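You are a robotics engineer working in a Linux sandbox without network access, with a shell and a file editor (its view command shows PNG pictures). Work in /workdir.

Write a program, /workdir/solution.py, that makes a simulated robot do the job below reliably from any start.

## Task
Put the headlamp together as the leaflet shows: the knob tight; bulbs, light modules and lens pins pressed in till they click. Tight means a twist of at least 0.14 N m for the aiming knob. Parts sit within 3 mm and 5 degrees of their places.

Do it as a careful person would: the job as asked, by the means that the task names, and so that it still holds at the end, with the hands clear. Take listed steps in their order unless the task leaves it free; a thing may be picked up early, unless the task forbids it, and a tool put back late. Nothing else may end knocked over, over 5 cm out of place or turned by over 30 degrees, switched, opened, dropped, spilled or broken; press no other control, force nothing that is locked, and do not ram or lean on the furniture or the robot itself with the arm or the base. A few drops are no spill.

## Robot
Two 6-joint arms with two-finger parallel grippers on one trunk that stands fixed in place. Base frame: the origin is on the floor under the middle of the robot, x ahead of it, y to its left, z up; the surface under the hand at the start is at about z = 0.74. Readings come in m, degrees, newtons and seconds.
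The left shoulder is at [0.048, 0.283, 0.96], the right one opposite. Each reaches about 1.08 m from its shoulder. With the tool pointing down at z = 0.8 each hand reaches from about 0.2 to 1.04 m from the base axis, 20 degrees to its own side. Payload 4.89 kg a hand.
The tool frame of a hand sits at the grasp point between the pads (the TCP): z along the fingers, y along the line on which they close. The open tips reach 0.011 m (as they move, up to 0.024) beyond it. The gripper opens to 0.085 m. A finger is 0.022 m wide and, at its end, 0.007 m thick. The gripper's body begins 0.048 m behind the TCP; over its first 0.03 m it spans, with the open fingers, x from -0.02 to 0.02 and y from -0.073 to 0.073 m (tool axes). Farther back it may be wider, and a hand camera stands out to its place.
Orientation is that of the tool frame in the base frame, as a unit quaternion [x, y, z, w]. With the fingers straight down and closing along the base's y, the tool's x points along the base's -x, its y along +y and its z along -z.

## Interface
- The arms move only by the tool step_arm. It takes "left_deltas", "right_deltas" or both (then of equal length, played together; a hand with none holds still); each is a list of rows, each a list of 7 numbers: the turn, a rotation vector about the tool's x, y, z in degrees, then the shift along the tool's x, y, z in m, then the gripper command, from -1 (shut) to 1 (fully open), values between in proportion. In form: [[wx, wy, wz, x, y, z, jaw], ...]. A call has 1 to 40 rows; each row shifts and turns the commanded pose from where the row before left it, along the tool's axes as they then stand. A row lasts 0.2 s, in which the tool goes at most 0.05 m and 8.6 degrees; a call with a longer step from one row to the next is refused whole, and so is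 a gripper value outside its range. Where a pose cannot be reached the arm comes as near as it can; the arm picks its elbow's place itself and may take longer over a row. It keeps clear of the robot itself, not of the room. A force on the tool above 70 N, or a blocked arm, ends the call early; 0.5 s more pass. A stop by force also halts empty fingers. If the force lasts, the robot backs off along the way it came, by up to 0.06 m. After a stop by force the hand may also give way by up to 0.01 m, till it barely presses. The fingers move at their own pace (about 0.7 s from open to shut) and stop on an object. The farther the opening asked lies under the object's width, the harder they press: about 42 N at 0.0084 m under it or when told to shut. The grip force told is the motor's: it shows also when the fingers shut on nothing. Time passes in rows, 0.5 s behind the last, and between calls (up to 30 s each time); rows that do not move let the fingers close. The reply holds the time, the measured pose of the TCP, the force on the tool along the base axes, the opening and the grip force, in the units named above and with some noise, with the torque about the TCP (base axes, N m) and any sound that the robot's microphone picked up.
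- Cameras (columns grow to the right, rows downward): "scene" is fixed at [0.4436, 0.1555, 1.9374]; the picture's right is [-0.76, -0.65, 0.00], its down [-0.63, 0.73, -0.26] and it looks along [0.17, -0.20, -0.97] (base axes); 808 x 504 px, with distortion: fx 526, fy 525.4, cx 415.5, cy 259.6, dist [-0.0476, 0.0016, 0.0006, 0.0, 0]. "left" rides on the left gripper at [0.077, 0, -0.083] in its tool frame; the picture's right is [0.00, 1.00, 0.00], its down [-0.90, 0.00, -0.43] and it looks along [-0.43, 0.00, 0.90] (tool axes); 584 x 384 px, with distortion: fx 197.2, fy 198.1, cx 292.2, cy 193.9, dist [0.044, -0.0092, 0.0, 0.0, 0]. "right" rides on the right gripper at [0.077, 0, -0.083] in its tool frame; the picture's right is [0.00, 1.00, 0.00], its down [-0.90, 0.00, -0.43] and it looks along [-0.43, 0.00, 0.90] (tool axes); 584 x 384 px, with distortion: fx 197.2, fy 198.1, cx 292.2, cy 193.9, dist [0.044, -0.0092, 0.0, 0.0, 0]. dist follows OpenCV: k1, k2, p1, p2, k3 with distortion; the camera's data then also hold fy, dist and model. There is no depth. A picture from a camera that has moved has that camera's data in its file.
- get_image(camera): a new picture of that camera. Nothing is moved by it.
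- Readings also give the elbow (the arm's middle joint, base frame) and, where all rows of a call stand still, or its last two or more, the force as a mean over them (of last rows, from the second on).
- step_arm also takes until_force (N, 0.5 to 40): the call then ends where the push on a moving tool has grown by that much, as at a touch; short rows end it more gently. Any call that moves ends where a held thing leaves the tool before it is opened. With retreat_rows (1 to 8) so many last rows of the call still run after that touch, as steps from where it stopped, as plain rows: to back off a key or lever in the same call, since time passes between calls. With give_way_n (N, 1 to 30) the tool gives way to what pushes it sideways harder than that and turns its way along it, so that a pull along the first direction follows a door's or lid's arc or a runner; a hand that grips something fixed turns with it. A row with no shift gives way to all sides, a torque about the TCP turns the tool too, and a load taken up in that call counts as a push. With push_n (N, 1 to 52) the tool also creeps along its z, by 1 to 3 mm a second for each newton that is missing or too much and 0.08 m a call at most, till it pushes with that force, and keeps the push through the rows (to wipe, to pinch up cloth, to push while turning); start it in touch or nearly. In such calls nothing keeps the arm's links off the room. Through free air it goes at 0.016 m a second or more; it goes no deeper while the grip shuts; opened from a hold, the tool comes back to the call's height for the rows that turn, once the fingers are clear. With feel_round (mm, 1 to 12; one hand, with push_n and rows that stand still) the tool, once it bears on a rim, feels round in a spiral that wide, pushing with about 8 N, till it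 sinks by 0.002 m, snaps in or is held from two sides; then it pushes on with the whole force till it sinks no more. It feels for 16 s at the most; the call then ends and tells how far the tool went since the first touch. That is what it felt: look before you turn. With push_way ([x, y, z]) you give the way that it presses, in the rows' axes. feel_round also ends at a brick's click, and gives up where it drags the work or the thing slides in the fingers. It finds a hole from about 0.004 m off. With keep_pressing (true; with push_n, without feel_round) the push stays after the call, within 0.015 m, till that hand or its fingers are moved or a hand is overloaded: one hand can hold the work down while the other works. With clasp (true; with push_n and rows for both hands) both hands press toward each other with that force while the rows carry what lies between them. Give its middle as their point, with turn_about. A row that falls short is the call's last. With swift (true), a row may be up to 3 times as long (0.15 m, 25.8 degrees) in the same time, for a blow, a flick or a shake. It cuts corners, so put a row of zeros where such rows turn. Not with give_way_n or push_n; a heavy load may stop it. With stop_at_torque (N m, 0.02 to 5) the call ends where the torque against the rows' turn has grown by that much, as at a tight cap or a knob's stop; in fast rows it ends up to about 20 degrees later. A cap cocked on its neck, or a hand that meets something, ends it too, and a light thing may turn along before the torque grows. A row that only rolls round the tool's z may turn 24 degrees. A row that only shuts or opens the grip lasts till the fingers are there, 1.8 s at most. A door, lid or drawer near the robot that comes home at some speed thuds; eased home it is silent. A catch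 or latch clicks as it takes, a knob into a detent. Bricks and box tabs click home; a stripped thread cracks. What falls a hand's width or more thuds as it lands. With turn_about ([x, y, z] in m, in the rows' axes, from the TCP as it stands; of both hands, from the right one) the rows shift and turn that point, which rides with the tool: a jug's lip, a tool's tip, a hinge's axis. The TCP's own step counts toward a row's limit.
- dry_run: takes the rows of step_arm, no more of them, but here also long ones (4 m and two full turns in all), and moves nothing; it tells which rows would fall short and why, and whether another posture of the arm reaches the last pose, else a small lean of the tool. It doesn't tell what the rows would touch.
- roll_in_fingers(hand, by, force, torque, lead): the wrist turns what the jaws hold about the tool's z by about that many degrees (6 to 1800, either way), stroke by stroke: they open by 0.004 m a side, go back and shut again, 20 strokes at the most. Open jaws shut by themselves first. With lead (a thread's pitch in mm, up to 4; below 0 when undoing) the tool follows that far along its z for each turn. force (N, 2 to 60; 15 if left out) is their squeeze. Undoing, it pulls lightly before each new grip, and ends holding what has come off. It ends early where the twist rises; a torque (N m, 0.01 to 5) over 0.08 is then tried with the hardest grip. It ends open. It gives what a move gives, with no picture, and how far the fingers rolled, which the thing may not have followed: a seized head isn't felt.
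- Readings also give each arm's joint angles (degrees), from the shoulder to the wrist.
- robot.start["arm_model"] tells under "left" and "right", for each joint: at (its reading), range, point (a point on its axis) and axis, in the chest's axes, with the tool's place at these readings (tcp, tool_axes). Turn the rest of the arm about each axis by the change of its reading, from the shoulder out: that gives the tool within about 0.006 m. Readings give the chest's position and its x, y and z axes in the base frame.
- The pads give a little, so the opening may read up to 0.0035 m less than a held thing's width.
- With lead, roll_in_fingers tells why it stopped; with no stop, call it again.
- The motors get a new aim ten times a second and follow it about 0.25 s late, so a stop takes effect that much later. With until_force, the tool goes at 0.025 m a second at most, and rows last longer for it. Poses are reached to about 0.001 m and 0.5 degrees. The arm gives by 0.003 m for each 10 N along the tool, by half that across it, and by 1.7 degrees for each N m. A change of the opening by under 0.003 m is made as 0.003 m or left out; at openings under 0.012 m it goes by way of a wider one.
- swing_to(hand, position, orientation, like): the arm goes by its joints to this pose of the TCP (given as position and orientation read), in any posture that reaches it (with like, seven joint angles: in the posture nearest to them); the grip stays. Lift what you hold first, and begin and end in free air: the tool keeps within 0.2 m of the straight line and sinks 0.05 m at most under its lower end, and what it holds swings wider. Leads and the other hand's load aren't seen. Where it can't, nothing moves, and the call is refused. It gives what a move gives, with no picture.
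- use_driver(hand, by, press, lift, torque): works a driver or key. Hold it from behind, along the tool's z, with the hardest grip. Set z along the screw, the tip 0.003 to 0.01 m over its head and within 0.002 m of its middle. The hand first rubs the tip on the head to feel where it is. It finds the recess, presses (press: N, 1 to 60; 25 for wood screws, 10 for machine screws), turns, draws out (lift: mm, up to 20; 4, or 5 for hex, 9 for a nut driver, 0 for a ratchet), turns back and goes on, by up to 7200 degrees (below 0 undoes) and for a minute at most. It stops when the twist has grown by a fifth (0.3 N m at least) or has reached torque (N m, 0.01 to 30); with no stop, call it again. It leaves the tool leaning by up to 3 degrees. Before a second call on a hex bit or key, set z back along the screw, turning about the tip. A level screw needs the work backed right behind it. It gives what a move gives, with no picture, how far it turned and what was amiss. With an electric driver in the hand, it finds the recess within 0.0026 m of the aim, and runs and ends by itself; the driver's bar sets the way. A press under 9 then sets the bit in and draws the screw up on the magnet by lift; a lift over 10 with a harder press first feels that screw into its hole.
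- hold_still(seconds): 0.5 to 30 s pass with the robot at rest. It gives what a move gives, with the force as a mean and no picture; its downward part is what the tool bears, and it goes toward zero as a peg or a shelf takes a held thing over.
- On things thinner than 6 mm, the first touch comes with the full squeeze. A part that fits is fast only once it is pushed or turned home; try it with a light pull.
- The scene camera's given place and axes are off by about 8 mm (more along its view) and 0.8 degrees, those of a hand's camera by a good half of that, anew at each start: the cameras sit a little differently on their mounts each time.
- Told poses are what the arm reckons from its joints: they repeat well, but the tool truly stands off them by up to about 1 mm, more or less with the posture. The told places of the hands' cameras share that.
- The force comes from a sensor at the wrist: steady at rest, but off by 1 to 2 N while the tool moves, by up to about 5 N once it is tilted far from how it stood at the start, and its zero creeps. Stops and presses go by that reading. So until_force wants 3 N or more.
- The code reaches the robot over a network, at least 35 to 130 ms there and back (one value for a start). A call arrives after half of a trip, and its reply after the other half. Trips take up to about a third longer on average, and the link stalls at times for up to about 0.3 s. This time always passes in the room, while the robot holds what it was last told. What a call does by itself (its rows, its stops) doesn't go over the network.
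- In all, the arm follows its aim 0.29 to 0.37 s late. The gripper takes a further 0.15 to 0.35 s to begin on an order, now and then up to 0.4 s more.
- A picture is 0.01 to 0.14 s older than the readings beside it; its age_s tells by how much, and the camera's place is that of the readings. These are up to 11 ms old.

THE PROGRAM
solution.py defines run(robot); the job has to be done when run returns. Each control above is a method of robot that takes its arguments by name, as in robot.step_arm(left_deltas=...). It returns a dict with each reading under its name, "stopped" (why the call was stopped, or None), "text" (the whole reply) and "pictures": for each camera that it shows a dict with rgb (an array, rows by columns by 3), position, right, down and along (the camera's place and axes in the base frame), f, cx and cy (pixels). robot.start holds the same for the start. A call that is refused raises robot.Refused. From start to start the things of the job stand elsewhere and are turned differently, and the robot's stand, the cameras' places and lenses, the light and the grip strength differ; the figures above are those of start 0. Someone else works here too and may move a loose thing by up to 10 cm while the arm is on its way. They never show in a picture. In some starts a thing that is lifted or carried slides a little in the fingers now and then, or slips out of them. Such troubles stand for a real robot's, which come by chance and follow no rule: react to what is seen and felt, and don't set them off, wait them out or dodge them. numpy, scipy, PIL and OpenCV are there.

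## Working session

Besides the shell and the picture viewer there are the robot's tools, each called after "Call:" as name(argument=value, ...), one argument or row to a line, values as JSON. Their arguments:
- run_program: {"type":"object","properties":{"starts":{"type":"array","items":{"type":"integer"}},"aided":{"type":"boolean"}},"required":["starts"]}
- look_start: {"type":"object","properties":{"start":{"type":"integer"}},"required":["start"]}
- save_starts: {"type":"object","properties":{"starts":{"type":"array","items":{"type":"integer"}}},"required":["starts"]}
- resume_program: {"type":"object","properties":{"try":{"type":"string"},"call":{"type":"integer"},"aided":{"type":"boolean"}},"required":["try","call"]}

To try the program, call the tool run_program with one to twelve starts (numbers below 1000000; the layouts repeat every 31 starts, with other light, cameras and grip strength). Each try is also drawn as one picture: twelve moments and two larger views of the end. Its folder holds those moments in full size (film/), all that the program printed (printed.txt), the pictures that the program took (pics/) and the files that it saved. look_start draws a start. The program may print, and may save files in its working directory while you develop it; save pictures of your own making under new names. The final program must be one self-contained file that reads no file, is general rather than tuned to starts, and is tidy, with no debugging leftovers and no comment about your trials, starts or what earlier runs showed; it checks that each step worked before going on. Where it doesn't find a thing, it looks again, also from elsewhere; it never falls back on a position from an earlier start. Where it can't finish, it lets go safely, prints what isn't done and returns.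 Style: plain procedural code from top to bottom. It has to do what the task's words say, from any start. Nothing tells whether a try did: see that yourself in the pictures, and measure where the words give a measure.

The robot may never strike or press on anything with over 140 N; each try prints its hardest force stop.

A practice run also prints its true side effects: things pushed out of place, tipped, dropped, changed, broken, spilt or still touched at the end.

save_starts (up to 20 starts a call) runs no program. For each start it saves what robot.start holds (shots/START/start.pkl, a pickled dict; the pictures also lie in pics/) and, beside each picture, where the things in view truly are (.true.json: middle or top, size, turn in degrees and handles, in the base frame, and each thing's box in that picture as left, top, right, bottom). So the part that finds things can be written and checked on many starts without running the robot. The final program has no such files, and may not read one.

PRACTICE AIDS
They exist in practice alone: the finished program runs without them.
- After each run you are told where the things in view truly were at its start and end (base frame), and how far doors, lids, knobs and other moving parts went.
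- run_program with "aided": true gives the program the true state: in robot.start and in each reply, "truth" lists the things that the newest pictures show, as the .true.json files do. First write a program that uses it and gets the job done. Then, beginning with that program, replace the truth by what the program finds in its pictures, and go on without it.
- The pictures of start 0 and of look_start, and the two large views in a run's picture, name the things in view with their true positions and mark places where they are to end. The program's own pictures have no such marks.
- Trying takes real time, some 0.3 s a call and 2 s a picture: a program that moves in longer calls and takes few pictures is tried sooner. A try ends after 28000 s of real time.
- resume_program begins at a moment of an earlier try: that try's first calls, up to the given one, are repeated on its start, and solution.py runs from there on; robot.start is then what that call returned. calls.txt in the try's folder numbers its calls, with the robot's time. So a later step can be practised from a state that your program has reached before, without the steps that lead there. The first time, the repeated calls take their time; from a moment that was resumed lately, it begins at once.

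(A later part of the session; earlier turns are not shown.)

```bash
cd /workdir; cat src/43_find.py src/45_look.py
```

```text
CLEAR, LIKELY = 0.43, 0.29  # agreements with which a part counts as seen


def agreement(kind, T, views, shifts=np.zeros((1, 3)), colours=0.6):
    """How well edges and, with that weight, colours agree with the part at that pose, for each shift: from about 0 to 1."""
    edges, count, shares = np.zeros(len(shifts)), 0, {colour: [] for colour in S["spots"][kind]}
    for view in views:
        eye = carry(inverse(T), eye_of(view)[:3, 3])
        points, ways = outline(PARTS[kind], eye, 8 if kind in PLATES else 3)
        world = carry(T, points)
        seen = in_sight(view, world + shifts[len(shifts) // 2])
        u, v = unit(project(view, carry(T, points + ways)) - project(view, world))[seen].T
        edges += (sample(view["edges"], project(view, world[seen] + shifts[:, None])) * np.c_[v * v - u * u, -2 * u * v]).sum((1, 2))
        count += max(seen.sum(), 0.4 * len(seen))
        for colour, (spots, normals) in S["spots"][kind].items():
            world = carry(T, spots[(normals @ T[2, :3] > 0.4) & (normals @ unit(eye) > 0.4)])
            world = world[in_sight(view, world + shifts[len(shifts) // 2])]
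            shares[colour].append(likeness(sample(view["tint"], project(view, world + shifts[:, None])), colour))
    shares = [np.concatenate(share, 1).mean(1) for share in shares.values() if sum(s.shape[1] for s in share) > 3]
    return edges / max(count, 1) * (np.prod(np.add(shares, 0.03), 0) ** (colours / len(shares)) if shares else colours == 0)


def sharpness(view, points):
    """How much a view tells about the places; most from near and from above."""
    ray = eye_of(view)[:3, 3] - points
    distance = np.linalg.norm(ray, axis=-1)
    return (250 / distance) ** 4 * (ray[..., 2] / distance) ** 2


def best_views(views, point, radius):
    around = point + radius * grid([-1, 0, 1], [-1, 0, 1], [0]) + 6 * UP
    worth = [(sharpness(view, point) * in_sight(view, around).mean() ** 4, i) for i, view in enumerate(views)]
    return [views[i] for value, i in sorted(worth, reverse=True)[:3] if value > 0.02 * max(worth)[0]]


def top_view(views, cells, height):
    """Tint and edge strength at that height over the known things, blended from the views; and which cells were seen."""
    points = cells + (np.maximum(height_at(cells, 2), 0) + height)[:, None] * UP
    sums, weights = np.zeros((len(cells), 4)), np.full(len(cells), 1e-9)
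    for view in views:
        i = np.flatnonzero(sharpness(view, points) > 0.01)
        weight = sharpness(view, points[i]) * in_sight(view, points[i], 2)
        layers = np.dstack([view["tint"], np.linalg.norm(view["edges"], axis=2)])
        sums[i] += weight[:, None] * sample(layers, project(view, points[i]))
        weights[i] += weight
    return sums / weights[:, None], weights > 0.01


def clues(kind, views, window):
    """Places in the window where a part of this kind may lie, the likeliest first, each with the headings to try."""
    xs, ys = np.arange(window[0], window[1], 2), np.arange(window[2], window[3], 2)
    cells = grid(xs, ys, [0])
    layers, seen = top_view(views, cells, 8)
    colour = {"mask": "dark", "clear lens": "dark", "projector lens": "blue", "light module": "green",
              "lens pin": "red", "amber cover": "amber", "amber bulb": "amber"}.get(kind)
    ground, taken = height_at(cells), read_map(S["taken"], cells)
    if colour:
        cue = likeness(layers[:, :3], colour) * (ground < (20 if kind in PLATES else 110)) * (taken < 2)
    else:
        level = -cv2.dilate(-ground.reshape(len(xs), -1), disc(2)).ravel() > height_at(cells, 5) - 3
        cue = np.maximum(layers[:, 3] * likeness(layers[:, :3], "metal"), likeness(layers[:, :3], "glass") * (ground > 0))
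        cue *= level * (ground < 40) * (taken == 0)
    cue = (cue * seen * (cells[:, 0] > TABLE[0] + 3) * (abs(cells[:, 1]) < TABLE[3] - 12)).reshape(len(xs), -1).astype(np.float32)
    radius = 26 if kind in PLATES + COVERS + ("bowl",) else 12
    if kind in PLATES:
        yaws, offsets, scores = np.arange(0, 180, 4), np.arange(-150, 151, 2), []
        dark = [body for body in PARTS[kind] if body[-1] == "dark"]
        for yaw in yaws:
            d = depth(dark, grid(offsets, offsets, [dark[0][3] + 2.5]) @ turn("z", yaw)).reshape(len(offsets), -1)
            kernel = (d < 0) / (d < 0).sum() - 0.5 * (abs(d - 10) < 4) / (abs(d - 10) < 4).sum()
            scores.append(cv2.filter2D(cue, -1, kernel.astype(np.float32), borderType=cv2.BORDER_CONSTANT))
        scores = np.array(scores)
    else:
        scores = cv2.GaussianBlur(cue, (0, 0), radius / 4, borderType=cv2.BORDER_CONSTANT)[None]
    found = []
    while scores.max() > 0.1 and len(found) < (4 if kind in PLATES else 12):
        k, i, j = np.unravel_index(scores.argmax(), scores.shape)
        found.append((np.array([xs[i], ys[j], 0.0]), yaws[k] + np.array([0, 180]) if kind in PLATES else np.arange(0, 360, 20)))
        scores[:, np.hypot(xs[:, None] - xs[i], ys - ys[j]) < (1.0 if kind == "bowl" else 1.3) * radius] = 0
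    return found


def resting(kind, T):
    """The poses lowered or raised till the part lies on what is under it."""
    hull = S["hulls"][kind] @ np.swapaxes(T[..., :3, :3], -1, -2)
    under = np.maximum(height_at(T[..., None, :3, 3] + hull * 0.8), 0)
    return shifted(T, ((under - hull[..., 2]).max(-1) - T[..., 2, 3])[..., None] * UP)


def settled(kind, T):
    """The pose of rest that is nearest to a fitted one, in a holder or on a flat top; None where there is none near."""
    for place in HOLDERS.get(kind, ()):
        if np.linalg.norm(T[:3, 3] - place) < 5 and T[2, 2] > 0.98:
            return pose(place, turn("z", np.degrees(np.arctan2(T[1, 0], T[0, 0]))))
    ups = [R[2] for R in RESTS[kind][:1 if kind in PLATES else None]]
    if kind in ROUND:
        ups = [np.r_[unit(T[2, :2]) * np.hypot(*up[:2]), up[2]] for up in ups]
    if kind == "light module":
        ups += [up * [-1, -1, 1] for up in ups]
    up = max(ups, key=lambda up: T[2, :3] @ up)
    flat = resting(kind, pose(T[:3, 3], twist(np.degrees(np.cross(T[:3, :3] @ up, UP))) @ T[:3, :3]))
    return flat if T[2, :3] @ up > 0.98 and abs(flat[2, 3] - T[2, 3]) < 3.5 else None


def refine(kind, T, views):
    """The part's pose fitted from a rough one, at rest where that agrees about as well; with its agreement."""
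    spread, spans = ([6, 6, 6, 8, 8, 8], (8, 6, 4, 3, 2)) if kind in PLATES else ([8, 8, 12, 4, 4, 3], (3, 2, 1.5))
    T = fit_part(kind, T, views, spread, spans)
    score, flat = agreement(kind, T, views)[0], settled(kind, T)
    if flat is not None:
        flat = fit_part(kind, flat, views, [0.2, 0.2, 5, 2, 2, 0.1], (2, 1.5))
        score, T = max((score, T), (agreement(kind, flat, views)[0] + 0.035, flat), key=lambda fit: fit[0])
    if kind in CLICKING and abs(T[2, 2]) < 0.5:
        # A long straight edge agrees just as well farther along.
        score -= max(agreement(kind, T, views, np.outer([-45, 0, 45], T[:3, 2] * [1, 1, 0]))[::2].min(), 0)
    return score * (abs(T[1, 3]) < TABLE[3] - 22 and T[0, 3] < TABLE[1] - 60), T


def match(kind, place, yaws, views):
    """The pose near the place that agrees best with the views, with its agreement."""
    radius = 100 if kind in PLATES else 25 if kind in COVERS + ("bowl",) else 12
    views = best_views(views, place + (max(height_at(place, 5), 0) + 8) * UP, radius)
    if not views:
        return 0, None
    guesses = [(agreement(kind, pose(p), views)[0], pose(p)) for p in HOLDERS.get(kind, ()) if np.hypot(*(p - place)[:2]) < 20]
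    offsets = np.arange(-15, 16, 2.5) if kind == "bowl" else np.arange(-10, 11, 2.5)
    places = place + grid(offsets, offsets, [0])
    for R in RESTS[kind]:
        for yaw in yaws[:1] if abs(R[2, 2]) > 0.999 and kind in ROUND else yaws:
            T = resting(kind, pose(places, turn("z", yaw) @ R))
            scores = agreement(kind, T[0], views, T[:, :3, 3] - T[0, :3, 3])
            guesses.append((scores.max(), T[scores.argmax()]))
    guesses.sort(key=lambda guess: -guess[0])
    return max((refine(kind, T, views) for score, T in guesses[:4] if score > 0.12), key=lambda fit: fit[0], default=(0, None))


def find_leaflet(views):
    """The pose of the leaflet, which leans back behind the housing, with its agreement."""
    shifts = grid(np.arange(-60, 61, 4), np.arange(-260, 261, 8), [0])
    guesses = []
    for yaw in np.arange(-18, 19, 2):
        T = pose([270, -40, 136], turn("z", yaw) @ turn("y", -60.5))
        scores = agreement("leaflet", T, views, shifts)
        guesses.append((scores.max(), shifted(T, shifts[scores.argmax()])))
    T = fit_part("leaflet", max(guesses, key=lambda guess: guess[0])[1], views, [0.5, 1, 3, 6, 6, 2], (6, 4, 3, 2))
    return agreement("leaflet", T, views)[0], T


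def overlaps(kind, T):
    """Whether a part at that pose would run into a part that is known."""
    core = carry(T, S["hulls"][kind] * 0.8)
    return any((depth(PARTS[thing["kind"]], carry(inverse(thing["pose"]), core)) < -1).mean() > 0.04
               for thing in S["things"] if thing["pose"] is not None and not thing["hand"])


def search(views, window):
    """Looks in the views for the parts whose place is not known: first for clear matches, then for likely ones."""
    for least in (CLEAR, LIKELY):
        for kind in PARTS:
            missing = [thing for thing in S["things"] if thing["kind"] == kind and thing["pose"] is None and not thing["hand"]]
            if kind == "leaflet" or not missing:
                continue
            map_room()
            fits = []
            for place, yaws in clues(kind, views, window):
                sure = [T[:2, 3] for score, T in fits if score > CLEAR + 0.08]
                if len(sure) < len(missing) and all(np.linalg.norm(p - place[:2]) > 22 for p in sure):
                    fits.append(match(kind, place, yaws, views))
            for score, T in sorted(fits, key=lambda fit: -fit[0]):
                doubted = score > least and any(k == kind and np.linalg.norm(p - T[:3, 3]) < 12 for k, p in S["mistakes"])
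                if missing and score > least + 0.2 * doubted and not overlaps(kind, T):
                    nearest = min(range(len(missing)), key=lambda i: np.linalg.norm(missing[i]["last"] - T[:3, 3]))
                    missing.pop(nearest).update(pose=T, last=T[:3, 3], score=score, views=[], fresh=False)


# ---------------------------------------------------------------- looking

def take_view(hand):
    view = make_view(S["robot"].get_image(camera=hand)["pictures"][hand], hand)
    add_features(view)
    return view


def viewpoint(hand, target, distance, yaws, earlier):
    """The tool pose from which to see the target: near one of the yaws, unhidden, and away from the earlier views."""
    options = grid(np.arange(-180, 180, 15), (0, -20, 20, -35), (0, -25, 25), (0, 40, 90))
    R = turn("z", options[:, 0]) @ TOOL_DOWN @ turn("y", options[:, 1]) @ turn("x", options[:, 2])
    aim = carry(CAMERA_MOUNT, unit(np.array([0, -0.33, 1])) * (distance + options[:, 3:]))
    T = pose(target - (R @ aim[..., None])[..., 0], R)
    sight = unit((T @ CAMERA_MOUNT)[:, :3, 3] - target)
    cost = abs((options[:, :1] - yaws + 180) % 360 - 180).min(1) / 70 + abs(options[:, 1:]) @ [1 / 25, 1 / 15, 1 / 40]
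    for view in earlier:
        apart = np.degrees(np.arccos(np.clip(sight @ unit(eye_of(view)[:3, 3] - target), -1, 1)))
        cost += 6 * np.clip(1 - apart / 40, 0, 1)
    rays = (target + grid([-10, 10], [-10, 10], [0]))[:, None] + sight[:, None, None] * np.arange(10, 90, 8)[:, None]
    cost += 8 * (rays[..., 2] < read_map(S["fixed heights"][0], rays)).any(2).mean(1)
    cost += SIDE[hand] * -carry(S["bench"], target)[1] / 300 + 0.7 * S[hand]["parked"]
    cost[(arm_room(hand, T) < 10) | (lift_needed(T, FULLY_OPEN, np.zeros((0, 3)), 16) > 0)] = np.inf
    return cost.min(), hand, T[cost.argmin()]


def look(hands, target, distance, yaws=None, earlier=()):
    """Takes a view of the target with the handier of the hands. Gives a list of that view, empty where none can be had."""
    map_room()
    options = []
    for hand in hands:
        x = tool(hand)[:3, 0]
        options.append(viewpoint(hand, np.array(target, float), distance, yaws or [np.degrees(np.arctan2(-x[1], -x[0]))], earlier))
    cost, hand, T = min(options, key=lambda option: option[0])
    if cost == np.inf:
        return []
    travel(hand, T, FULLY_OPEN)
    return [take_view(hand)]


def survey(shift, distance):
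    """Views of the whole table, taken from right to left."""
    targets = ([((-170, y + shift, 0), [0]) for y in range(-400, 401, 200)]
               + [((70, y + shift, 0), [90, -90]) for y in range(-425, 426, 170)])
    return [view for target, yaws in sorted(targets, key=lambda t: t[0][1]) for view in look(S["hands"], target, distance, yaws)]


def in_view(thing, views):
    """The share of the thing's upper side that the best of the views should show."""
    points = carry(thing["pose"], S["hulls"][thing["kind"]])
    points = points[points[:, 2] >= np.median(points[:, 2]) - 0.5]
    return max((in_sight(view, points).mean() for view in views if sharpness(view, thing["last"]) > 0.4), default=0)


def review(views, wanted):
    """Brings what is known of the loose things around the wanted one up to date."""
    centre = wanted["last"]
    for thing in S["things"]:
        if thing["pose"] is None or thing["done"] or thing["hand"] or np.linalg.norm(thing["last"] - centre) > 210:
            continue
        kind, T = thing["kind"], thing["pose"]
        map_room([thing])
        if thing is wanted:
            yaws = np.degrees(np.arctan2(T[1, 0], T[0, 0])) + (np.array([0, 180]) if kind in PLATES else np.arange(0, 360, 20))
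            score, fitted = max(refine(kind, T, views), match(kind, centre * [1, 1, 0], yaws, views), key=lambda fit: fit[0])
            if score > LIKELY:
                thing.update(pose=fitted, last=fitted[:3, 3], score=score, views=views, fresh=True)
            else:
                thing["pose"] = None
                S["mistakes"].append((kind, centre))
        elif in_view(thing, views) > 0.7 and refine(kind, T, best_views(views, thing["last"], 12) or views)[0] < 0.15:
            thing["pose"] = None
    if any(thing["pose"] is None and np.linalg.norm(thing["last"] - centre) < 210 for thing in S["things"] if not thing["hand"]):
        search(views, (max(centre[0] - 170, -290), centre[0] + 170, centre[1] - 170, centre[1] + 170))


def look_closely(thing):
    """Looks at the thing, or at where it was, from two sides."""
    distance = 230 if thing["kind"] in PLATES or thing["pose"] is None else 165
    target = thing["last"] if thing["pose"] is not None else thing["last"] * [1, 1, 0] + (max(height_at(thing["last"]), 0) + 10) * UP
    views = look(S["hands"], target, distance)
    views += look([view["hand"] for view in views] or S["hands"], target, distance, earlier=views)
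    review(views, thing)


def find(kind):
    """A loose part of this kind, freshly seen. Where none is known it looks where one was last, then all over the table."""
    parts = [thing for thing in S["things"] if thing["kind"] == kind and not thing["done"]]
    rounds = [(0, 250), (70, 200), (-70, 220)]
    looked = []
    for _ in range(12):
        known = [thing for thing in parts if thing["pose"] is not None]
        lost = [thing for thing in parts if abs(thing["last"]).max() < 700 and not any(thing is other for other in looked)]
        if known:
            thing = min(known, key=lambda t: (t["failures"] // 2, -t["moves"], t["pose"][2, 2] < 0.9, -t["score"]))
            if not thing["fresh"]:
                look_closely(thing)
            if thing["pose"] is not None and thing["fresh"]:
                return thing
        elif lost:
            looked.append(lost[0])
            look_closely(lost[0])
        elif rounds:
            S["mistakes"] *= len(rounds) > 1
            search(survey(*rounds.pop(0)), WHOLE_TABLE)
        else:
            break
    raise Stuck(f"no {kind} is to be found")


def get_to_know_bench():
    """Finds the bench, calibrates both hand cameras on it, and finds the leaflet and the parts."""
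    first = [make_view(picture, name if name in SIDE else None) for name, picture in S["robot"].start["pictures"].items()]
    find_bench(first)
    map_fixtures(leaflet_known=False)
    views = survey(0, 250)
    if find_bench(views) < 0.25:
        raise Stuck("the housing and the boards are not to be found")
    for hand in sorted(SIDE, key=lambda hand: S[hand]["parked"]):
        for yaw in (90, -90):
            views += look([hand], (0, 0, 40), 170, [yaw])
    S["views"] = first + views
    misfit = {hand: calibrate(hand, tries) for hand, tries in (("right", 8), ("left", 8), ("right", 2))}
    S["hands"] = [hand for hand in SIDE if sum(view["hand"] == hand for view in views) > 2 and misfit[hand] < 0.58]
    if not S["hands"]:
        raise Stuck("the pictures of the fixtures do not fit together")
    views = [view for view in views if view["hand"] in S["hands"]]
    map_fixtures(leaflet_known=True)
    map_room()
    for view in views:
        add_features(view)
    score, T = find_leaflet(views)
    if score > 0.15:
        S["things"].append(new_thing("leaflet") | {"pose": T, "done": True})
    else:
        map_fixtures(leaflet_known=False)
    search(views, WHOLE_TABLE)
```

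```bash
cd /workdir; cat src/42_fit.py; cat dev/trace.py dev/rep.py dev/tr.sh dev/build.sh
```

```text
# ---------------------------------------------------------------- finding the parts

# Ranges of warmth, greenness and brightness, with the table as white.
COLOURS = {"dark": ((-0.2, 0.12), (-0.07, 0.07), (0.01, 0.62)), "white": ((-0.1, 0.1), (-0.05, 0.05), (1.12, 4)),
           "glass": ((-0.18, 0.05), (-0.05, 0.05), (0.75, 2)), "metal": ((-0.25, 0.2), (-0.06, 0.06), (0.2, 4)),
           "clear": ((-0.2, 0.3), (-0.05, 0.05), (0.55, 2)), "amber": ((0.9, 3), (-0.15, 0.1), (0.2, 2)),
           "blue": ((-0.5, -0.2), (-0.06, 0.06), (0.65, 2)), "green": ((-1, 0), (0.22, 2), (0.1, 1.3)),
           "red": ((0.6, 3), (-2, -0.33), (0.1, 1.2)), "gold": ((0.2, 1.6), (0.03, 0.5), (0.3, 2)),
           "paper": ((-0.1, 0.2), (-0.05, 0.05), (1.05, 4)), "black": ((-0.25, 1), (-0.1, 0.1), (0.01, 0.58))}


def add_features(view):
    """Adds each pixel's tint, relative to the table, and the direction of its edge as a doubled angle."""
    table = grid(np.arange(-260, 400, 15), np.arange(-590, 590, 15), [0])
    table = table[(height_at(table, 14) == 0) & in_sight(view, table)]
    shown = sample(view["smooth"], project(view, table)) if len(table) > 30 else view["smooth"][view["free"] > 0]
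    rgb = view["smooth"] / np.median(shown, axis=0).astype(np.float32)
    light = rgb.mean(2)
    view["tint"] = np.dstack([(rgb[..., 0] - rgb[..., 2]) / light, 1.5 * (rgb[..., 1] / light - 1), np.log(light)])
    gx, gy = (cv2.Sobel(np.sqrt(rgb), -1, *way, scale=1 / 8) for way in ((1, 0), (0, 1)))
    energy = (gx * gx + gy * gy).sum(2)
    floor = 0.016 ** 2 + 4 * np.median(energy[view["free"] > 0])
    view["edges"] = np.dstack([(gx * gx - gy * gy).sum(2), 2 * (gx * gy).sum(2)]) * (view["free"] / (energy + floor))[..., None]


def likeness(tint, colour):
    low, high = np.array(COLOURS[colour]).T
    low[2], high[2] = np.log([low[2], high[2]])
    return np.exp(-((np.maximum(np.maximum(low - tint, tint - high), 0) / [0.09, 0.07, 0.15]) ** 2).sum(-1))


def in_sight(view, points, margin=0):
    """Which points the camera sees past its own hand and past what is in the height map."""
    eye = eye_of(view)
    seen = (sample(view["free"], project(view, points)) > 0) & (carry(inverse(eye), points)[..., 2] > 30)
    ray = eye[:3, 3] - points
    ray = ray / np.maximum(ray[..., 2:], 0.3 * np.linalg.norm(ray, axis=-1, keepdims=True))
    for rise in (2, 6, 11, 17, 24, 32, 42, 53, 65):
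        above = points + rise * ray
        seen &= above[..., 2] > height_at(above, margin)
    return seen


def fit_part(kind, T, views, spread, spans, frame=None):
    """Fits a part's pose to the edges in the views. It is expected within spread (turns and shifts in the frame) of T."""
    shape, step = PARTS[kind], 6 if kind in PLATES else 2.5
    frame = pose(T[:3, 3]) if frame is None else frame
    x, in_frame = np.zeros(6), inverse(frame) @ T

    def moved(x):
        return frame @ pose(x[3:], twist(x[:3])) @ in_frame

    def residuals(dx):
        return np.concatenate([(project(view, carry(moved(x + dx), m[0])) * m[1]).sum(1) - m[2] for view, m in matches])

    for span in spans:
        matches = [(view, match_edges(view, shape, moved(x), span, step)) for view in views]
        weight = np.concatenate([m[3] * in_sight(view, carry(moved(x), m[0])) for view, m in matches])
        if weight.sum() > 3:
            x = x + robust_step(residuals, weight, np.array(spread, float), x, max(span / 4, 0.4))[0]
    return moved(x)




# ---- practice tracing
import pickle as _pk, time as _tm, base64 as _b64, traceback as _tb, sys as _sys
np.set_printoptions(precision=1, suppress=True, linewidth=200)
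_L = {"n": 0, "f": None, "views": {}, "snaps": [], "truth": [], "d": 0, "t0": _tm.time()}
_NAMES = {'headlamp mask': 'mask', 'polished headlamp lens': 'clear lens', 'reflector bowl': 'bowl', 'running light module': 'light module'}
def _log(*a):
    if _L["f"] is None: _L["f"] = open("trace.txt", "w")
    _L["f"].write("%4d %6.1f %4d " % (_L["n"], S["reply"].get("time_s", 0), _tm.time() - _L["t0"]) + " " * _L["d"] + " ".join(str(x) for x in a) + "\n"); _L["f"].flush()
def _ps(T):
    if T is None: return "None"
    return "%s t%.0f y%.0f" % (T[:3, 3], np.degrees(np.arccos(np.clip(T[2, 2], -1, 1))), np.degrees(np.arctan2(T[1, 2], T[0, 2]) if abs(T[2, 2]) < .98 else np.arctan2(T[1, 0], T[0, 0])))
def _tr(kind, T, hand="right"):
    c = [(carry(inverse(S[hand]["bench"]), np.array(t["centre"]) * 1000.), t) for t in _L["truth"] if _NAMES.get(t["name"], t["name"]) == kind]
    if not c or T is None: return ""
    p, t = min(c, key=lambda c: np.linalg.norm(c[0] - T[:3, 3]))
    return "<err %s tilt %s>" % (T[:3, 3] - p, t.get("tilt"))
def _th(t):
    return "%s#%d %s s%.2f %s" % (t["kind"], [i for i, o in enumerate(S["things"]) if o is t][0], _ps(t["pose"]), t["score"], _tr(t["kind"], t["pose"]))
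def _light(x):
    if isinstance(x, dict):
        if "rgb" in x and "K" in x: return ("VIEW", x.get("id"))
        for i, t in enumerate(S["things"]):
            if x is t: return ("THING", i)
        return {k: _light(v) for k, v in x.items()}
    if isinstance(x, (list, tuple)): return type(x)(_light(v) for v in x)
    return x
def _snap(name, args):
    st = {k: _light(S[k]) for k in ("bench", "left", "right", "mistakes", "hands", "leaflet known") if k in S}
    st["things"] = [{k: _light(v) for k, v in t.items() if "stamp" not in k} for t in S["things"]]
    st["reply"] = {k: v for k, v in S["reply"].items() if k not in ("pictures", "arm_model")}
    _L["snaps"].append(_pk.dumps(dict(n=_L["n"], name=name, args=_light(args), state=st, truth=_L["truth"])))
def _save():
    _pk.dump(dict(views=_L["views"], snaps=_L["snaps"]), open("snaps.pkl", "wb"))
_act = act
def act(control, **a):
    _L["n"] += 1
    try: r = _act(control, **a)
    except Trouble as e:
        _log("REFUSED", control, e); raise
    if r.get("truth"): _L["truth"] = r["truth"]
    hand = a.get("hand") or ("left" if "left_deltas" in a else "right")
    opts = {k: (len(v) if "deltas" in k else v) for k, v in a.items() if k not in ("push_way", "hand")}
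    T = tool(hand) if "bench" in S[hand] else pose()
    extra = [l for l in r["text"].split("\n") if any(w in l for w in ("heard", "felt", "sank", "short", "rolled")) and "stopped" not in l]
    _log(".", hand[0], *opts.values() if len(opts) == 1 else [opts], "->", T[:3, 3], "lean %.1f" % np.degrees(np.arccos(min(1, -T[2, 2]))), "w%.1f" % opening(hand), "F", np.array(r[hand + "_contact_force"]), (r["stopped"] or "")[:230], *extra)
    return r
_mv = make_view
def make_view(picture, hand):
    v = _mv(picture, hand); v["id"] = (_L["n"], hand)
    _L["views"][v["id"]] = dict(pic={k: x for k, x in picture.items() if k != "rgb"}, reply={k: x for k, x in S["reply"].items() if hand and k.startswith(hand)})
    return v
class _Robot:
    def __init__(s, r): s.r = r
    def __getattr__(s, k): return getattr(s.r, k)
    def get_image(s, **a):
        _L["n"] += 1; r = s.r.get_image(**a)
        if r.get("truth"): _L["truth"] = r["truth"]
        _log("* picture", a["camera"]); return r
def _wrap(name, before=None, after=None, snap=True):
    if name not in globals(): return
    f = globals()[name]
    def g(*a, **k):
        if snap: _snap(name, a)
        _log(">", name, before(*a, **k) if before else ""); _L["d"] += 1
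        try: r = f(*a, **k)
        except Trouble as e:
            _L["d"] -= 1; _log("!", name, e); raise
        _L["d"] -= 1
        if after: _log("<", name, after(r, *a))
        return r
    globals()[name] = g
_gr = lambda G: "g%s lean %.1f" % (G[:3, 3], np.degrees(np.arctan2(-G[0, 2], -G[2, 2])) if abs(G[1, 2]) < abs(G[0, 2]) else np.degrees(np.arctan2(-G[1, 2], -G[2, 2])))
_wrap("calibrate", lambda h, t: h, lambda r, h, t: "%.2f %s" % (r, S[h]["errors"]))
_wrap("search", lambda v, w: "%d views %s" % (len(v), np.array(w)), lambda r, v, w: "".join("\n        " + _th(t) for t in S["things"] if not t["done"] and not t["hand"] and (t["pose"] is None or w == WHOLE_TABLE)))
_wrap("review", lambda v, t: _th(t), lambda r, v, t: _th(t))
_wrap("do_step", lambda k, g, *a: "%s %s" % (k, g[:3, 3]), lambda r, *a: _save())
_wrap("next_move", lambda t, *a: _th(t), lambda r, *a: "DRAG %s %s %s" % (r[1][0], _ps(r[1][1]), r[1][2]) if r[2] is None else "%s cost %.1f %s %s w%s tool %s; targets %s" % (r[0]["kind"], r[1][0], r[1][1], _gr(r[1][3]), r[1][4], _ps(r[1][2]), np.array([t["onward"] for t in r[2]])))
_wrap("pick", lambda t, *a: _th(t), lambda r, t, *a: _th(t))
_wrap("check_grasp", lambda t, *a: _gr(t["grasp"]), lambda r, t, *a: "%s %s" % (_gr(t["grasp"]), _tr(t["kind"], tool(t["hand"]) @ inverse(t["grasp"]), t["hand"])))
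_wrap("best_place", None, lambda r, *a: "%s final %s tool %s" % (_ps(r[0]["pose"]), r[0]["final"], _ps(r[1])))
_wrap("put", None, lambda r, t, *a: "%s %s" % (r, _th(t)))
_wrap("descend", lambda h, g, *a, **k: g[:3, 3], lambda r, *a: "%s %.1f" % r, snap=False)
_wrap("inspect", None, lambda r, t, *a: "%s %s" % (r, _th(t)))
_wrap("set_down"); _wrap("press_on_top"); _wrap("drag"); _wrap("survey")
_sv = survey
def survey(*a):
    _L["s"] = _L.get("s", 0) + 1
    if _L["s"] > 5: raise RuntimeError("too many surveys")
    return _sv(*a)
_wrap("finish")
_print = print
def print(*a):
    _log("PRINT", *a); _print("[%d]" % _L["n"], *[str(x)[:90] for x in a]); _L["p"] = _L.get("p", 0) + 1
    if _L["p"] == 14 or (_tm.time() - _L["t0"] > 4500 and "not done" not in a[0]): raise RuntimeError("too many troubles")
_run = run
def run(robot):
    try:
        if _RESUME:
            st = _pk.loads(_b64.b64decode(_RESUME)); _L["n"] = st["n"]
            def resumed():
                S.update({k: v for k, v in st["state"].items() if k != "reply"})
                for t in S["things"]: t["views"] = []
                map_fixtures(True); map_room()
            globals()["get_to_know_bench"] = resumed
            del STEPS[:sum(t["done"] and t["kind"] != "leaflet" for t in st["state"]["things"])]
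        if _STEPS: del STEPS[_STEPS:]
        _run(_Robot(robot))
    except Exception:
        _log(_tb.format_exc()); _print(_tb.format_exc()[-300:])
    finally:
        _save(); _print("calls", _L["n"], "real", int(_tm.time() - _L["t0"]))
exec(open('/workdir/dev/lib.py').read())
_R={}
def run(name):
    d=glob.glob('/workdir/runs/%s*'%name)[0];x=pickle.load(open(d+'/snaps.pkl','rb'));_R.clear();_R.update(dir=d,views=x['views'],snaps=[pickle.loads(b) for b in x['snaps']],cache={})
    fs=[f for f in sorted(glob.glob(d+'/pics/*.png'),key=lambda f:int(f.split('/')[-1].split('_')[0])) if '/000_' not in f];ids=sorted(k for k in _R['views'] if k[0])
    _R['files']=dict(zip(ids[::-1],fs[::-1]))|{k:'%s/pics/000_%s.png'%(d,k[1] or 'scene') for k in _R['views'] if not k[0]}
    if 'skins' not in S or 'grasps' not in S:
        S['things']=[];prep();model_grasps()
    return _R['snaps']
def getview(i):
    if isinstance(i,int): i=[k for k in _R['views'] if k[0]==i][0]
    if i not in _R['cache']:
        m=_R['views'][i];keep=S.get('reply');S['reply']=m['reply']
        v=make_view(m['pic']|{'rgb':cv2.imread(_R['files'][i])[:,:,::-1]},i[1]);v['id']=i;S['reply']=keep
        add_features(v);_R['cache'][i]=v
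    return _R['cache'][i]
def _heavy(x):
    if isinstance(x,tuple) and len(x)==2 and isinstance(x[0],str) and x[0]=='VIEW': return getview(x[1]) if x[1] in _R['views'] else None
    if isinstance(x,tuple) and len(x)==2 and isinstance(x[0],str) and x[0]=='THING': return S['things'][x[1]]
    if isinstance(x,dict): return {k:_heavy(v) for k,v in x.items()}
    if isinstance(x,(list,tuple)): return type(x)(_heavy(v) for v in x)
    return x
def at(n,name=None,k=0):
    import copy
    s=copy.deepcopy([s for s in _R['snaps'] if s['n']==n and name in(None,s['name'])][k]);S.update(s['state']);_R['truth']=s['truth']
    map_fixtures(True);map_room()
    for t in S['things']: t['views']=[v for v in _heavy(t['views']) if v is not None]
    return _heavy(s['args'])
def tru(hand='right'): return [(NAMES.get(t['name'],t['name']),carry(inverse(S[hand]['bench']),np.array(t['centre'])*1000.),t.get('tilt')) for t in _R['truth']]
def show(ims,cols=None,sc=1): mont(ims,'/workdir/view/a.png',cols or len(ims),sc)
def thingcrop(v,kind,T,half=None,size=240,g=1.0):
    half=half or (150 if kind in PLATES else 45 if kind in COVERS+('bowl',) else 30)
    return np.vstack([crop(v,T[:3,3],half,size,g=g),crop(v,T[:3,3],half,size,PARTS[kind],T,g=g)])
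# usage: tr.sh run from to [v]   (v: with robot calls)
f=$(ls -d /workdir/runs/$1*/ | head -1)trace.txt
awk -v a=$2 -v b=$3 '$1+0>=a && $1+0<=b && $1 ~ /^[0-9]+$/' $f | grep -v "> best_place\|> put\|> inspect\|\* picture\|> check_grasp\|> review\|> next_move\|> pick\|> descend\|> search\|< search\|PRINT" | (if [ -z "$4" ]; then grep -v " \. [lr] "; else cat; fi) | sed -E 's/^ *([0-9]+) +[0-9.]+ +[0-9]+ +/\1 /; s/stopped in row [0-9]+ \((left|right) hand\): //; s/the force on the tool changed by as much as was asked.*row/TOUCH/; s/the commanded pose[^.;]*//; s/(left|right)_deltas/n/; s/  +/ /g; s/white bulb/wb/g; s/light module/mod/g' | cut -c1-${W:-190}
# usage: build.sh [steps [run call]]  -> traced solution.py ; build.sh final -> clean one
cd /workdir
if [ "$1" = final ]; then cat src/[0-9]*.py > solution.py; exit; fi
(cat src/[0-9]*.py dev/trace.py; echo "_STEPS = ${1:-0}"; python3 - "$2" "$3" <<'P'
import sys,pickle,base64,glob
if sys.argv[1]:
    d=glob.glob('/workdir/runs/%s*'%sys.argv[1])[0]
    s=[b for b in pickle.load(open(d+'/snaps.pkl','rb'))['snaps'] if pickle.loads(b)['n']==int(sys.argv[2])]
    print('_RESUME = %r'%base64.b64encode(s[-1]).decode())
else: print('_RESUME = None')
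P
) > solution.py
python3 -c "import solution" && echo built
```

```bash
cd /workdir; W=230 bash dev/tr.sh 018_start6 680 880 v | head -150
```

```text
680 . r 1 -> [ 40.2 -444.8 36.9] lean 5.6 w39.7 F [0.2 0.4 0.5] 
681 . r 1 -> [ 40. -444.9 38. ] lean 5.6 w39.7 F [0. 0.7 0.4] 
682 . r 1 -> [ 40.1 -444.7 37.1] lean 5.3 w39.7 F [0.1 0.3 0.6] 
683 . r 1 -> [ 40. -444.7 37.1] lean 5.3 w24.1 F [-0.7 -0.2 0.6] 
684 . r 4 -> [ 39.6 -444.9 48.8] lean 5.1 w24.1 F [ 0.1 0.7 -1.4] 
684 < pick clear lens#14 [ 118.4 -373.6 24.8] t5 y-179 s0.67 <err [ 0.5 0.1 -12.2] tilt 5>
684 < best_place [ 0. 0. 77.] t0 y0 final True tool [-80. -70. 82.1] t180 y180
685 . r 4 -> [ 40.1 -445.5 87.5] lean 5.4 w24.1 F [-0.1 -0.2 -2. ] 
686 . r 16 -> [-79.5 -69.1 118.7] lean 0.3 w24.1 F [ 0.2 -0.1 -1.3] 
687 . r 3 -> [-79.9 -69.8 105.7] lean 0.3 w24.1 F [-0.2 0. -1.6] 
688 < check_grasp g[-80.4 -69.9 4.8] lean 0.7 <err [ 1.1 -0.3 1.5] tilt 1>
688 < best_place [ 0. 0. 77.] t0 y0 final True tool [-80.4 -69.9 81.8] t179 y-180
689 . r 1 -> [-80.3 -70.1 105.8] lean 0.7 w24.1 F [-0.1 0.8 -1.7] 
690 . r {'n': 14, 'until_force': 4.5} -> [-80. -70.2 83.1] lean 0.7 w24.1 F [ 2.1 1.5 -2.4] TOUCH's line, as far along as the tool got
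690 < descend True 1.3
691 . r 1 -> [-80.1 -70.3 83.4] lean 0.8 w31.6 F [ 0.8 -0.1 0.3] 
692 . r 6 -> [-80.3 -70.3 127.6] lean 0.8 w31.6 F [-0.2 0.5 -0.1] 
693 . r 7 -> [ 46. -12.1 221.7] lean 0.2 w85.3 F [0.2 0.5 0. ] 
695 . r 7 -> [-42.1 10.8 224. ] lean 34.8 w85.3 F [-0.1 0.1 -0.7] 
696 < inspect True clear lens#14 [ 0. 0. 77.] t0 y0 s0.67 <err [0.3 0.8 1. ] tilt 0>
696 < put True clear lens#14 [ 0. 0. 77.] t0 y0 s0.67 <err [0.3 0.8 1. ] tilt 0>
696 < do_step None
696 > do_step lens pin [76. 70. 61.5]
697 . r 8 -> [-132.1 -170.2 99.5] lean 0.4 w85.3 F [-0.2 0.5 0. ] 
698 . r 3 -> [-131. -171.3 88.5] lean 0.2 w85.3 F [-0.7 0.1 0.2] 
700 . r 7 -> [-186.3 -156.2 106.1] lean 35.0 w85.3 F [-0.1 0.6 -0.3] 
701 < review lens pin#15 [-185.9 -156.3 8. ] t90 y95 s0.64 <err [-103.7 13.6 2. ] tilt 76>
701 < next_move lens pin cost 6.3 right g[-16.1 0. 28.3] lean -30.0 w16 tool [-188.1 -128.1 24. ] t120 y-85; targets [0. 4. 4.1 4.2 4.3]
702 . r 19 -> [-188.7 -127. 70.6] lean 60.1 w31.3 F [0. 1. 1.8] 
703 . r 1 -> [-188. -128.2 66.6] lean 60.2 w31.3 F [0.1 1.2 0.7] 
705 . r 1 -> [-188.1 -127.8 65.6] lean 60.0 w31.3 F [0.2 0.9 1.1] 
706 . r {'n': 15, 'until_force': 4.5} -> [-187.5 -129.1 24. ] lean 60.0 w31.3 F [-0.9 1.8 1.5] 
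706 < descend False 0.1
707 . r 1 -> [-188.4 -127.9 24.7] lean 59.8 w31.3 F [-0.5 1.6 1.4] 
708 . r 1 -> [-188.2 -128. 23.6] lean 60.3 w31.3 F [-0.7 1.5 1.6] 
709 . r 1 -> [-188.2 -128. 23.9] lean 60.1 w15.9 F [-1.2 1.1 2. ] 
710 . r 4 -> [-188.3 -127.8 35.5] lean 60.1 w15.9 F [0. 1.2 0.9] 
710 < pick lens pin#15 [-185.9 -156.2 7.9] t90 y95 s0.64 <err [-103.8 13.7 1.9] tilt 76>
710 < best_place [-205. -220. 19.] t0 y0 final False tool [-205. -236.1 47.3] t150 y90
711 . r 4 -> [-188.3 -128.1 74.4] lean 60.1 w15.9 F [-0.2 0.5 0.7] 
712 . r 15 -> [-205. -236.2 94.5] lean 29.7 w15.9 F [-0.8 0. -0.6] 
713 . r 3 -> [-205.2 -236.4 79.4] lean 30.1 w15.9 F [0.1 0.1 0.2] 
714 . r {'n': 16, 'until_force': 4.5} -> [-204.7 -236.3 47.7] lean 30.1 w15.9 F [-0.3 -0.1 0.6] TOUCH's line, as far along as the tool got
714 < descend True 0.4
715 . r 1 -> [-204.7 -236.2 47.7] lean 30.1 w23.2 F [-0.4 0.4 -0.1] 
716 . r 6 -> [-205.3 -236.1 91.9] lean 30.2 w23.2 F [-0.5 -0.1 -1.1] 
716 < put False lens pin#15 [-205. -220. 19.] t0 y0 s0.64 <err [-122.8 -50.1 13. ] tilt 76>
716 < next_move lens pin cost 1.5 left g[ 5. 0. 30.9] lean -0.0 w16 tool [-205. -215. 49.9] t180 y-90; targets [0]
717 . r 18 -> [-377.2 -777.2 314.5] lean 0.3 w23.2 F [0.1 0.1 0.1] 
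718 . l 24 -> [-206.2 -215.8 91. ] lean 0.3 w31.3 F [ 0.9 0.6 -0.9] 
720 . l 1 -> [-204.9 -214. 91.6] lean 0.3 w31.3 F [ 0.6 0.5 -0.7] 
721 . l 1 -> [-204.9 -213.9 91.6] lean 0.3 w31.3 F [ 0.2 0.5 -0.5] 
722 . l 1 -> [-204.8 -214.9 92.4] lean 0.3 w31.3 F [ 0.8 1. -1.1] 
723 . l {'n': 15, 'until_force': 4.5} -> [-204.8 -214.2 49.7] lean 0.6 w31.3 F [ 0.8 -0.1 0.1] 
723 < descend False -0.2
724 . l 1 -> [-204.9 -214.1 49.8] lean 0.4 w31.3 F [ 0.2 0.2 -0.2] 
725 . l 1 -> [-205. -214.2 49.6] lean 0.2 w31.3 F [ 0.4 0. -0.3] 
726 . l 1 -> [-204.9 -214.2 49.7] lean 0.2 w31.3 F [ 0.4 0.6 -0.4] 
727 . l 1 -> [-204.3 -215.2 49.7] lean 0.4 w15.9 F [ 0.4 0.7 -0.3] 
728 . l 4 -> [-205. -215.1 62.2] lean 0.4 w15.9 F [-0.2 0.4 -0.9] 
728 < pick lens pin#15 [-204.9 -219.6 19. ] t0 y0 s0.64 <err [ 0.2 1.4 -12. ] tilt 2>
728 < best_place [76. 70. 61.5] t0 y0 final True tool [81. 70. 92.4] t180 y180
729 . l 4 -> [-205.1 -214.8 95.9] lean 0.4 w15.9 F [ 1. 0.4 -1.1] 
730 . l 16 -> [ 79.8 71.5 153.4] lean 0.2 w15.9 F [ 0.4 0.3 -0.7] 
731 . l 3 -> [ 80.8 69.7 139.1] lean 0.4 w15.9 F [ 1.3 0.8 -0.7] 
732 . l 1 -> [ 80.8 69.6 139.3] lean 0.3 w15.9 F [ 0.4 0.6 -0.7] 
733 . l 1 -> [ 80.7 69.7 139.3] lean 0.2 w15.9 F [ 0.7 0.5 -0.7] 
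734 . l {'n': 19, 'until_force': 4.5} -> [ 81.8 70.1 114.7] lean 0.3 w15.9 F [0.2 0.1 1. ] TOUCH's line, as far along as the tool got
734 < descend True 22.2
735 . l {'n': 2, 'push_n': 6, 'feel_round': 3} -> [ 80.8 69. 101. ] lean 0.4 w15.9 F [0.4 0.2 1.2] it sank and bears again, or is held from two sides; 
736 . l {'n': 8, 'push_n': 16} -> [80.9 69. 93.9] lean 0.4 w15.9 F [-1.7 1.8 14.5] heard: snap
737 . l 1 -> [80.9 69. 93.9] lean 0.4 w22.3 F [0.7 0.6 0.5] 
738 . l 6 -> [ 80.9 69.5 130.8] lean 0.4 w22.3 F [ 0.3 -0.1 -0.6] 
738 < put True lens pin#15 [76. 70. 61.5] t0 y0 s0.64 <err [ 0.4 -0.2 -1.5] tilt 1>
738 < do_step None
738 > do_step lens pin [ 76. -70. 61.5]
739 . l 1 -> [ 81. 69.3 137.9] lean 0.4 w22.3 F [ 0.6 0.3 -1.4] 
740 . l 20 -> [-375.2 636.7 314.9] lean 0.2 w22.3 F [ 0.9 -0.1 -0.3] 
741 . r 19 -> [ -54.3 -217.5 87.7] lean 0.2 w84.7 F [-0.6 1.1 0.1] 
743 . r 13 -> [ -82.2 -170.5 105.2] lean 34.9 w84.7 F [0.3 1.2 0.1] 
744 < review lens pin#16 [ -81.8 -169.9 6.8] t76 y157 s0.67 <err [ 0.4 -0.1 0.8] tilt 76>
744 < next_move lens pin cost 4.8 right g[14.6 0. 25.7] lean 30.0 w16 tool [-101.6 -161.6 27.1] t134 y-23; targets [0. 3.6 3.6 3.6 3.6]
745 . r 17 -> [-101.7 -161.9 121.3] lean 45.9 w30.7 F [-1.1 -0.4 0. ] 
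746 . r 6 -> [-101.7 -161.8 68.8] lean 46.0 w30.7 F [-1.5 0.5 0.5] 
747 ! pick the lens pin is not where it was
748 . r 5 -> [-102.1 -162. 121.1] lean 45.9 w30.7 F [-1.3 0.1 -1.2] 
749 . r 10 -> [ -52.8 -218.1 87.8] lean 0.2 w84.7 F [-0.7 0.7 -0.7] 
751 . r 7 -> [ -81.9 -170. 105.2] lean 34.8 w84.7 F [-0.2 0.7 1.4] 
752 < review lens pin#16 [ -81.9 -169.9 6.8] t76 y157 s0.60 <err [0.3 0. 0.8] tilt 76>
752 < next_move lens pin cost 4.8 right g[14.6 0. 25.7] lean 30.0 w16 tool [-101.6 -161.5 27.1] t134 y-23; targets [0. 3.6 3.6 3.6 3.6]
753 . r 9 -> [-102.5 -161.8 120.5] lean 46.1 w30.7 F [-0.7 -0.4 0.3] 
754 . r 6 -> [-101.4 -160.9 69.5] lean 46.1 w30.7 F [-1.4 -0.3 0.2] 
755 ! pick the lens pin is not where it was
756 . r 5 -> [-100.7 -160.2 121.3] lean 46.1 w30.7 F [-2. 0.2 -0.4] 
757 . r 8 -> [-208.5 -11.3 89.2] lean 0.3 w85.3 F [-0.4 -0.7 0.3] 
759 . r 7 -> [-256. 16.9 106. ] lean 34.7 w85.3 F [-1.2 -0.3 -0.4] 
760 < review lens pin#17 [-256.8 17.4 8. ] t90 y-151 s0.62 <err [0.6 0.4 0. ] tilt 90>
760 < next_move lens pin cost 5.8 right g[15.3 0. 27. ] lean 30.0 w16 tool [-280.3 4.1 23.3] t120 y29; targets [0. 3.6 3.6 3.6 3.6]
761 . r 11 -> [-280.8 3.8 98.8] lean 60.0 w30.7 F [-1.8 -1.1 -0.9] 
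762 . r 5 -> [-280.5 4.1 64.8] lean 59.9 w30.7 F [-2.1 -0.7 -0.7] 
763 ! pick the lens pin is not where it was
764 . r 4 -> [-280.5 3.9 99. ] lean 59.9 w30.7 F [-1.8 -0.8 -1.5] 
765 . r 10 -> [-208. 45.6 88.3] lean 0.3 w85.3 F [-0.5 0. 0. ] 
767 . r 7 -> [-257. 17.2 106.7] lean 35.1 w85.3 F [-0.3 -0.3 -0.9] 
768 < review lens pin#17 [-257.1 17. 8. ] t90 y-151 s0.77 <err [ 0.3 0.1 -0. ] tilt 90>
768 < next_move lens pin cost 5.8 right g[15.3 0. 27. ] lean 30.0 w16 tool [-280.8 4. 23.3] t120 y29; targets [0. 3.6 3.6 3.6 3.6]
769 . r 6 -> [-280.3 3.7 98.5] lean 60.1 w31.3 F [-0.7 -0.2 -1.5] 
770 . r 5 -> [-281. 4.4 65.8] lean 60.0 w31.3 F [-1.5 -0.2 -0.6] 
771 ! pick the lens pin is not where it was
772 . r 4 -> [-280.6 4.2 98.3] lean 60.0 w31.3 F [-1.2 -1. -1. ] 
773 . r 12 -> [ -56.3 -296.1 89.3] lean 0.2 w85.3 F [-0.3 0.6 -0.6] 
775 . r 7 -> [-105.2 -323.8 106.7] lean 35.1 w85.3 F [-1.6 0.1 -0.3] 
776 < review lens pin#18 [-105.1 -324.4 8. ] t90 y78 s0.62 <err [ -22.9 -154.5 2. ] tilt 76>
776 < next_move lens pin cost 6.3 right g[-18.3 0. 25.3] lean -45.0 w16 tool [ -99.8 -299.6 26.4] t135 y-102; targets [0. 3.6 3.6 3.6 3.6]
777 . r 14 -> [ -99.8 -299.5 71.5] lean 45.0 w28.4 F [-0.8 1.1 1.3] 
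778 . r 1 -> [ -99.6 -299.6 67.8] lean 45.0 w28.4 F [0.1 0.9 1.2] 
780 . r 1 -> [ -99.5 -299.6 67.9] lean 45.1 w28.4 F [-0.6 0.9 1.3] 
781 . r 1 -> [ -99.5 -299.7 69. ] lean 44.6 w28.4 F [0.5 0.6 1.4] 
782 . r 1 -> [ -99. -299.1 67.8] lean 45.0 w28.4 F [-0.1 0.7 0.9] 
783 . r {'n': 15, 'until_force': 4.5} -> [ -99. -299.3 26.3] lean 45.0 w28.4 F [0. 1. 0.9] 
783 < descend False 0.0
784 . r 1 -> [ -99. -299.3 26.4] lean 45.0 w15.9 F [0. 0.9 1. ] 
785 . r 4 -> [ -99.2 -299.3 38.7] lean 45.0 w15.9 F [-0.6 0.4 0.3] 
785 < pick lens pin#18 [-104.9 -324. 7.9] t90 y77 s0.62 <err [ -22.7 -154.1 1.9] tilt 76>
785 < best_place [-205. -220. 19.] t0 y0 final False tool [-208.2 -238.1 44.3] t135 y80
786 . r 4 -> [ -99.2 -299.5 76.4] lean 45.0 w15.9 F [0. 1.3 0.4] 
787 . r 14 -> [-208.5 -238. 91.4] lean 45.0 w15.9 F [-0.8 -1.4 -1.1] 
788 . r 3 -> [-207.9 -237.8 75.8] lean 44.7 w15.9 F [-0.5 -0.3 -0.5] 
789 . r {'n': 16, 'until_force': 4.5} -> [-207.8 -238.5 44.7] lean 45.0 w15.9 F [-0.6 0.4 0. ] TOUCH's line, as far along as the tool got
789 < descend True 0.4
790 . r 1 -> [-207.8 -238.5 44.7] lean 45.0 w22.3 F [-1.3 0. -0.5] 
791 . r 6 -> [-208. -238.6 89.6] lean 45.0 w22.3 F [-0.3 -1.3 -1.4] 
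791 < put False lens pin#18 [-205. -220. 19.] t0 y0 s0.62 <err [-122.8 -50.1 13. ] tilt 76>
791 < next_move lens pin cost 1.1 right g[ 5. 0. 30.9] lean -0.0 w16 tool [-200. -220. 49.9] t180 y180; targets [0]
792 . r 14 -> [-200.6 -220.5 92.3] lean 0.3 w31.6 F [-0.6 0. 0. ] 
794 . r 1 -> [-200.4 -220.6 92.4] lean 0.3 w31.6 F [-0.7 -0.2 0.2] 
795 . r 1 -> [-201.1 -219.8 91.8] lean 0.3 w31.6 F [-0.6 -0.3 0. ] 
796 . r {'n': 15, 'until_force': 4.5} -> [-201.2 -220. 50.2] lean 0.3 w31.3 F [-0.9 0. 0.1] 
796 < descend False 0.3
797 . r 1 -> [-201.3 -220.1 50.2] lean 0.2 w15.7 F [-0.8 0.1 0.6] 
798 . r 4 -> [-201.6 -220.1 61.6] lean 0.2 w15.7 F [0.3 0. 0.1] 
798 < pick lens pin#18 [-206.2 -220.3 19. ] t0 y0 s0.62 <err [-124. -50.4 13. ] tilt 76>
798 < best_place [ 76. -70. 61.5] t0 y0 final True tool [ 81. -70. 92.4] t180 y180
799 . r 4 -> [-201.2 -220.1 96.5] lean 0.2 w15.7 F [-0.7 0. -1.1] 
800 . r 14 -> [ 80.9 -70.2 154.9] lean 0.4 w15.7 F [ 0. -0.6 0.2] 
801 . r 3 -> [ 81.1 -70. 139.9] lean 0.3 w15.7 F [-0.2 0.1 1.1] 
802 . r {'n': 19, 'until_force': 4.5} -> [ 80.9 -70. 115.4] lean 0.2 w15.7 F [-0.5 0.5 0.5] TOUCH's line, as far along as the tool got
802 < descend True 23.0
803 . r {'n': 2, 'push_n': 6, 'feel_round': 3} -> [ 79.8 -70.1 107.4] lean 0.5 w15.7 F [0.1 0.2 1.5] it sank and bears again, or is held from two sides; 
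804 . r 3 -> [ 79.8 -69.8 117.5] lean 0.5 w15.7 F [-0.8 0.5 0. ] 
```

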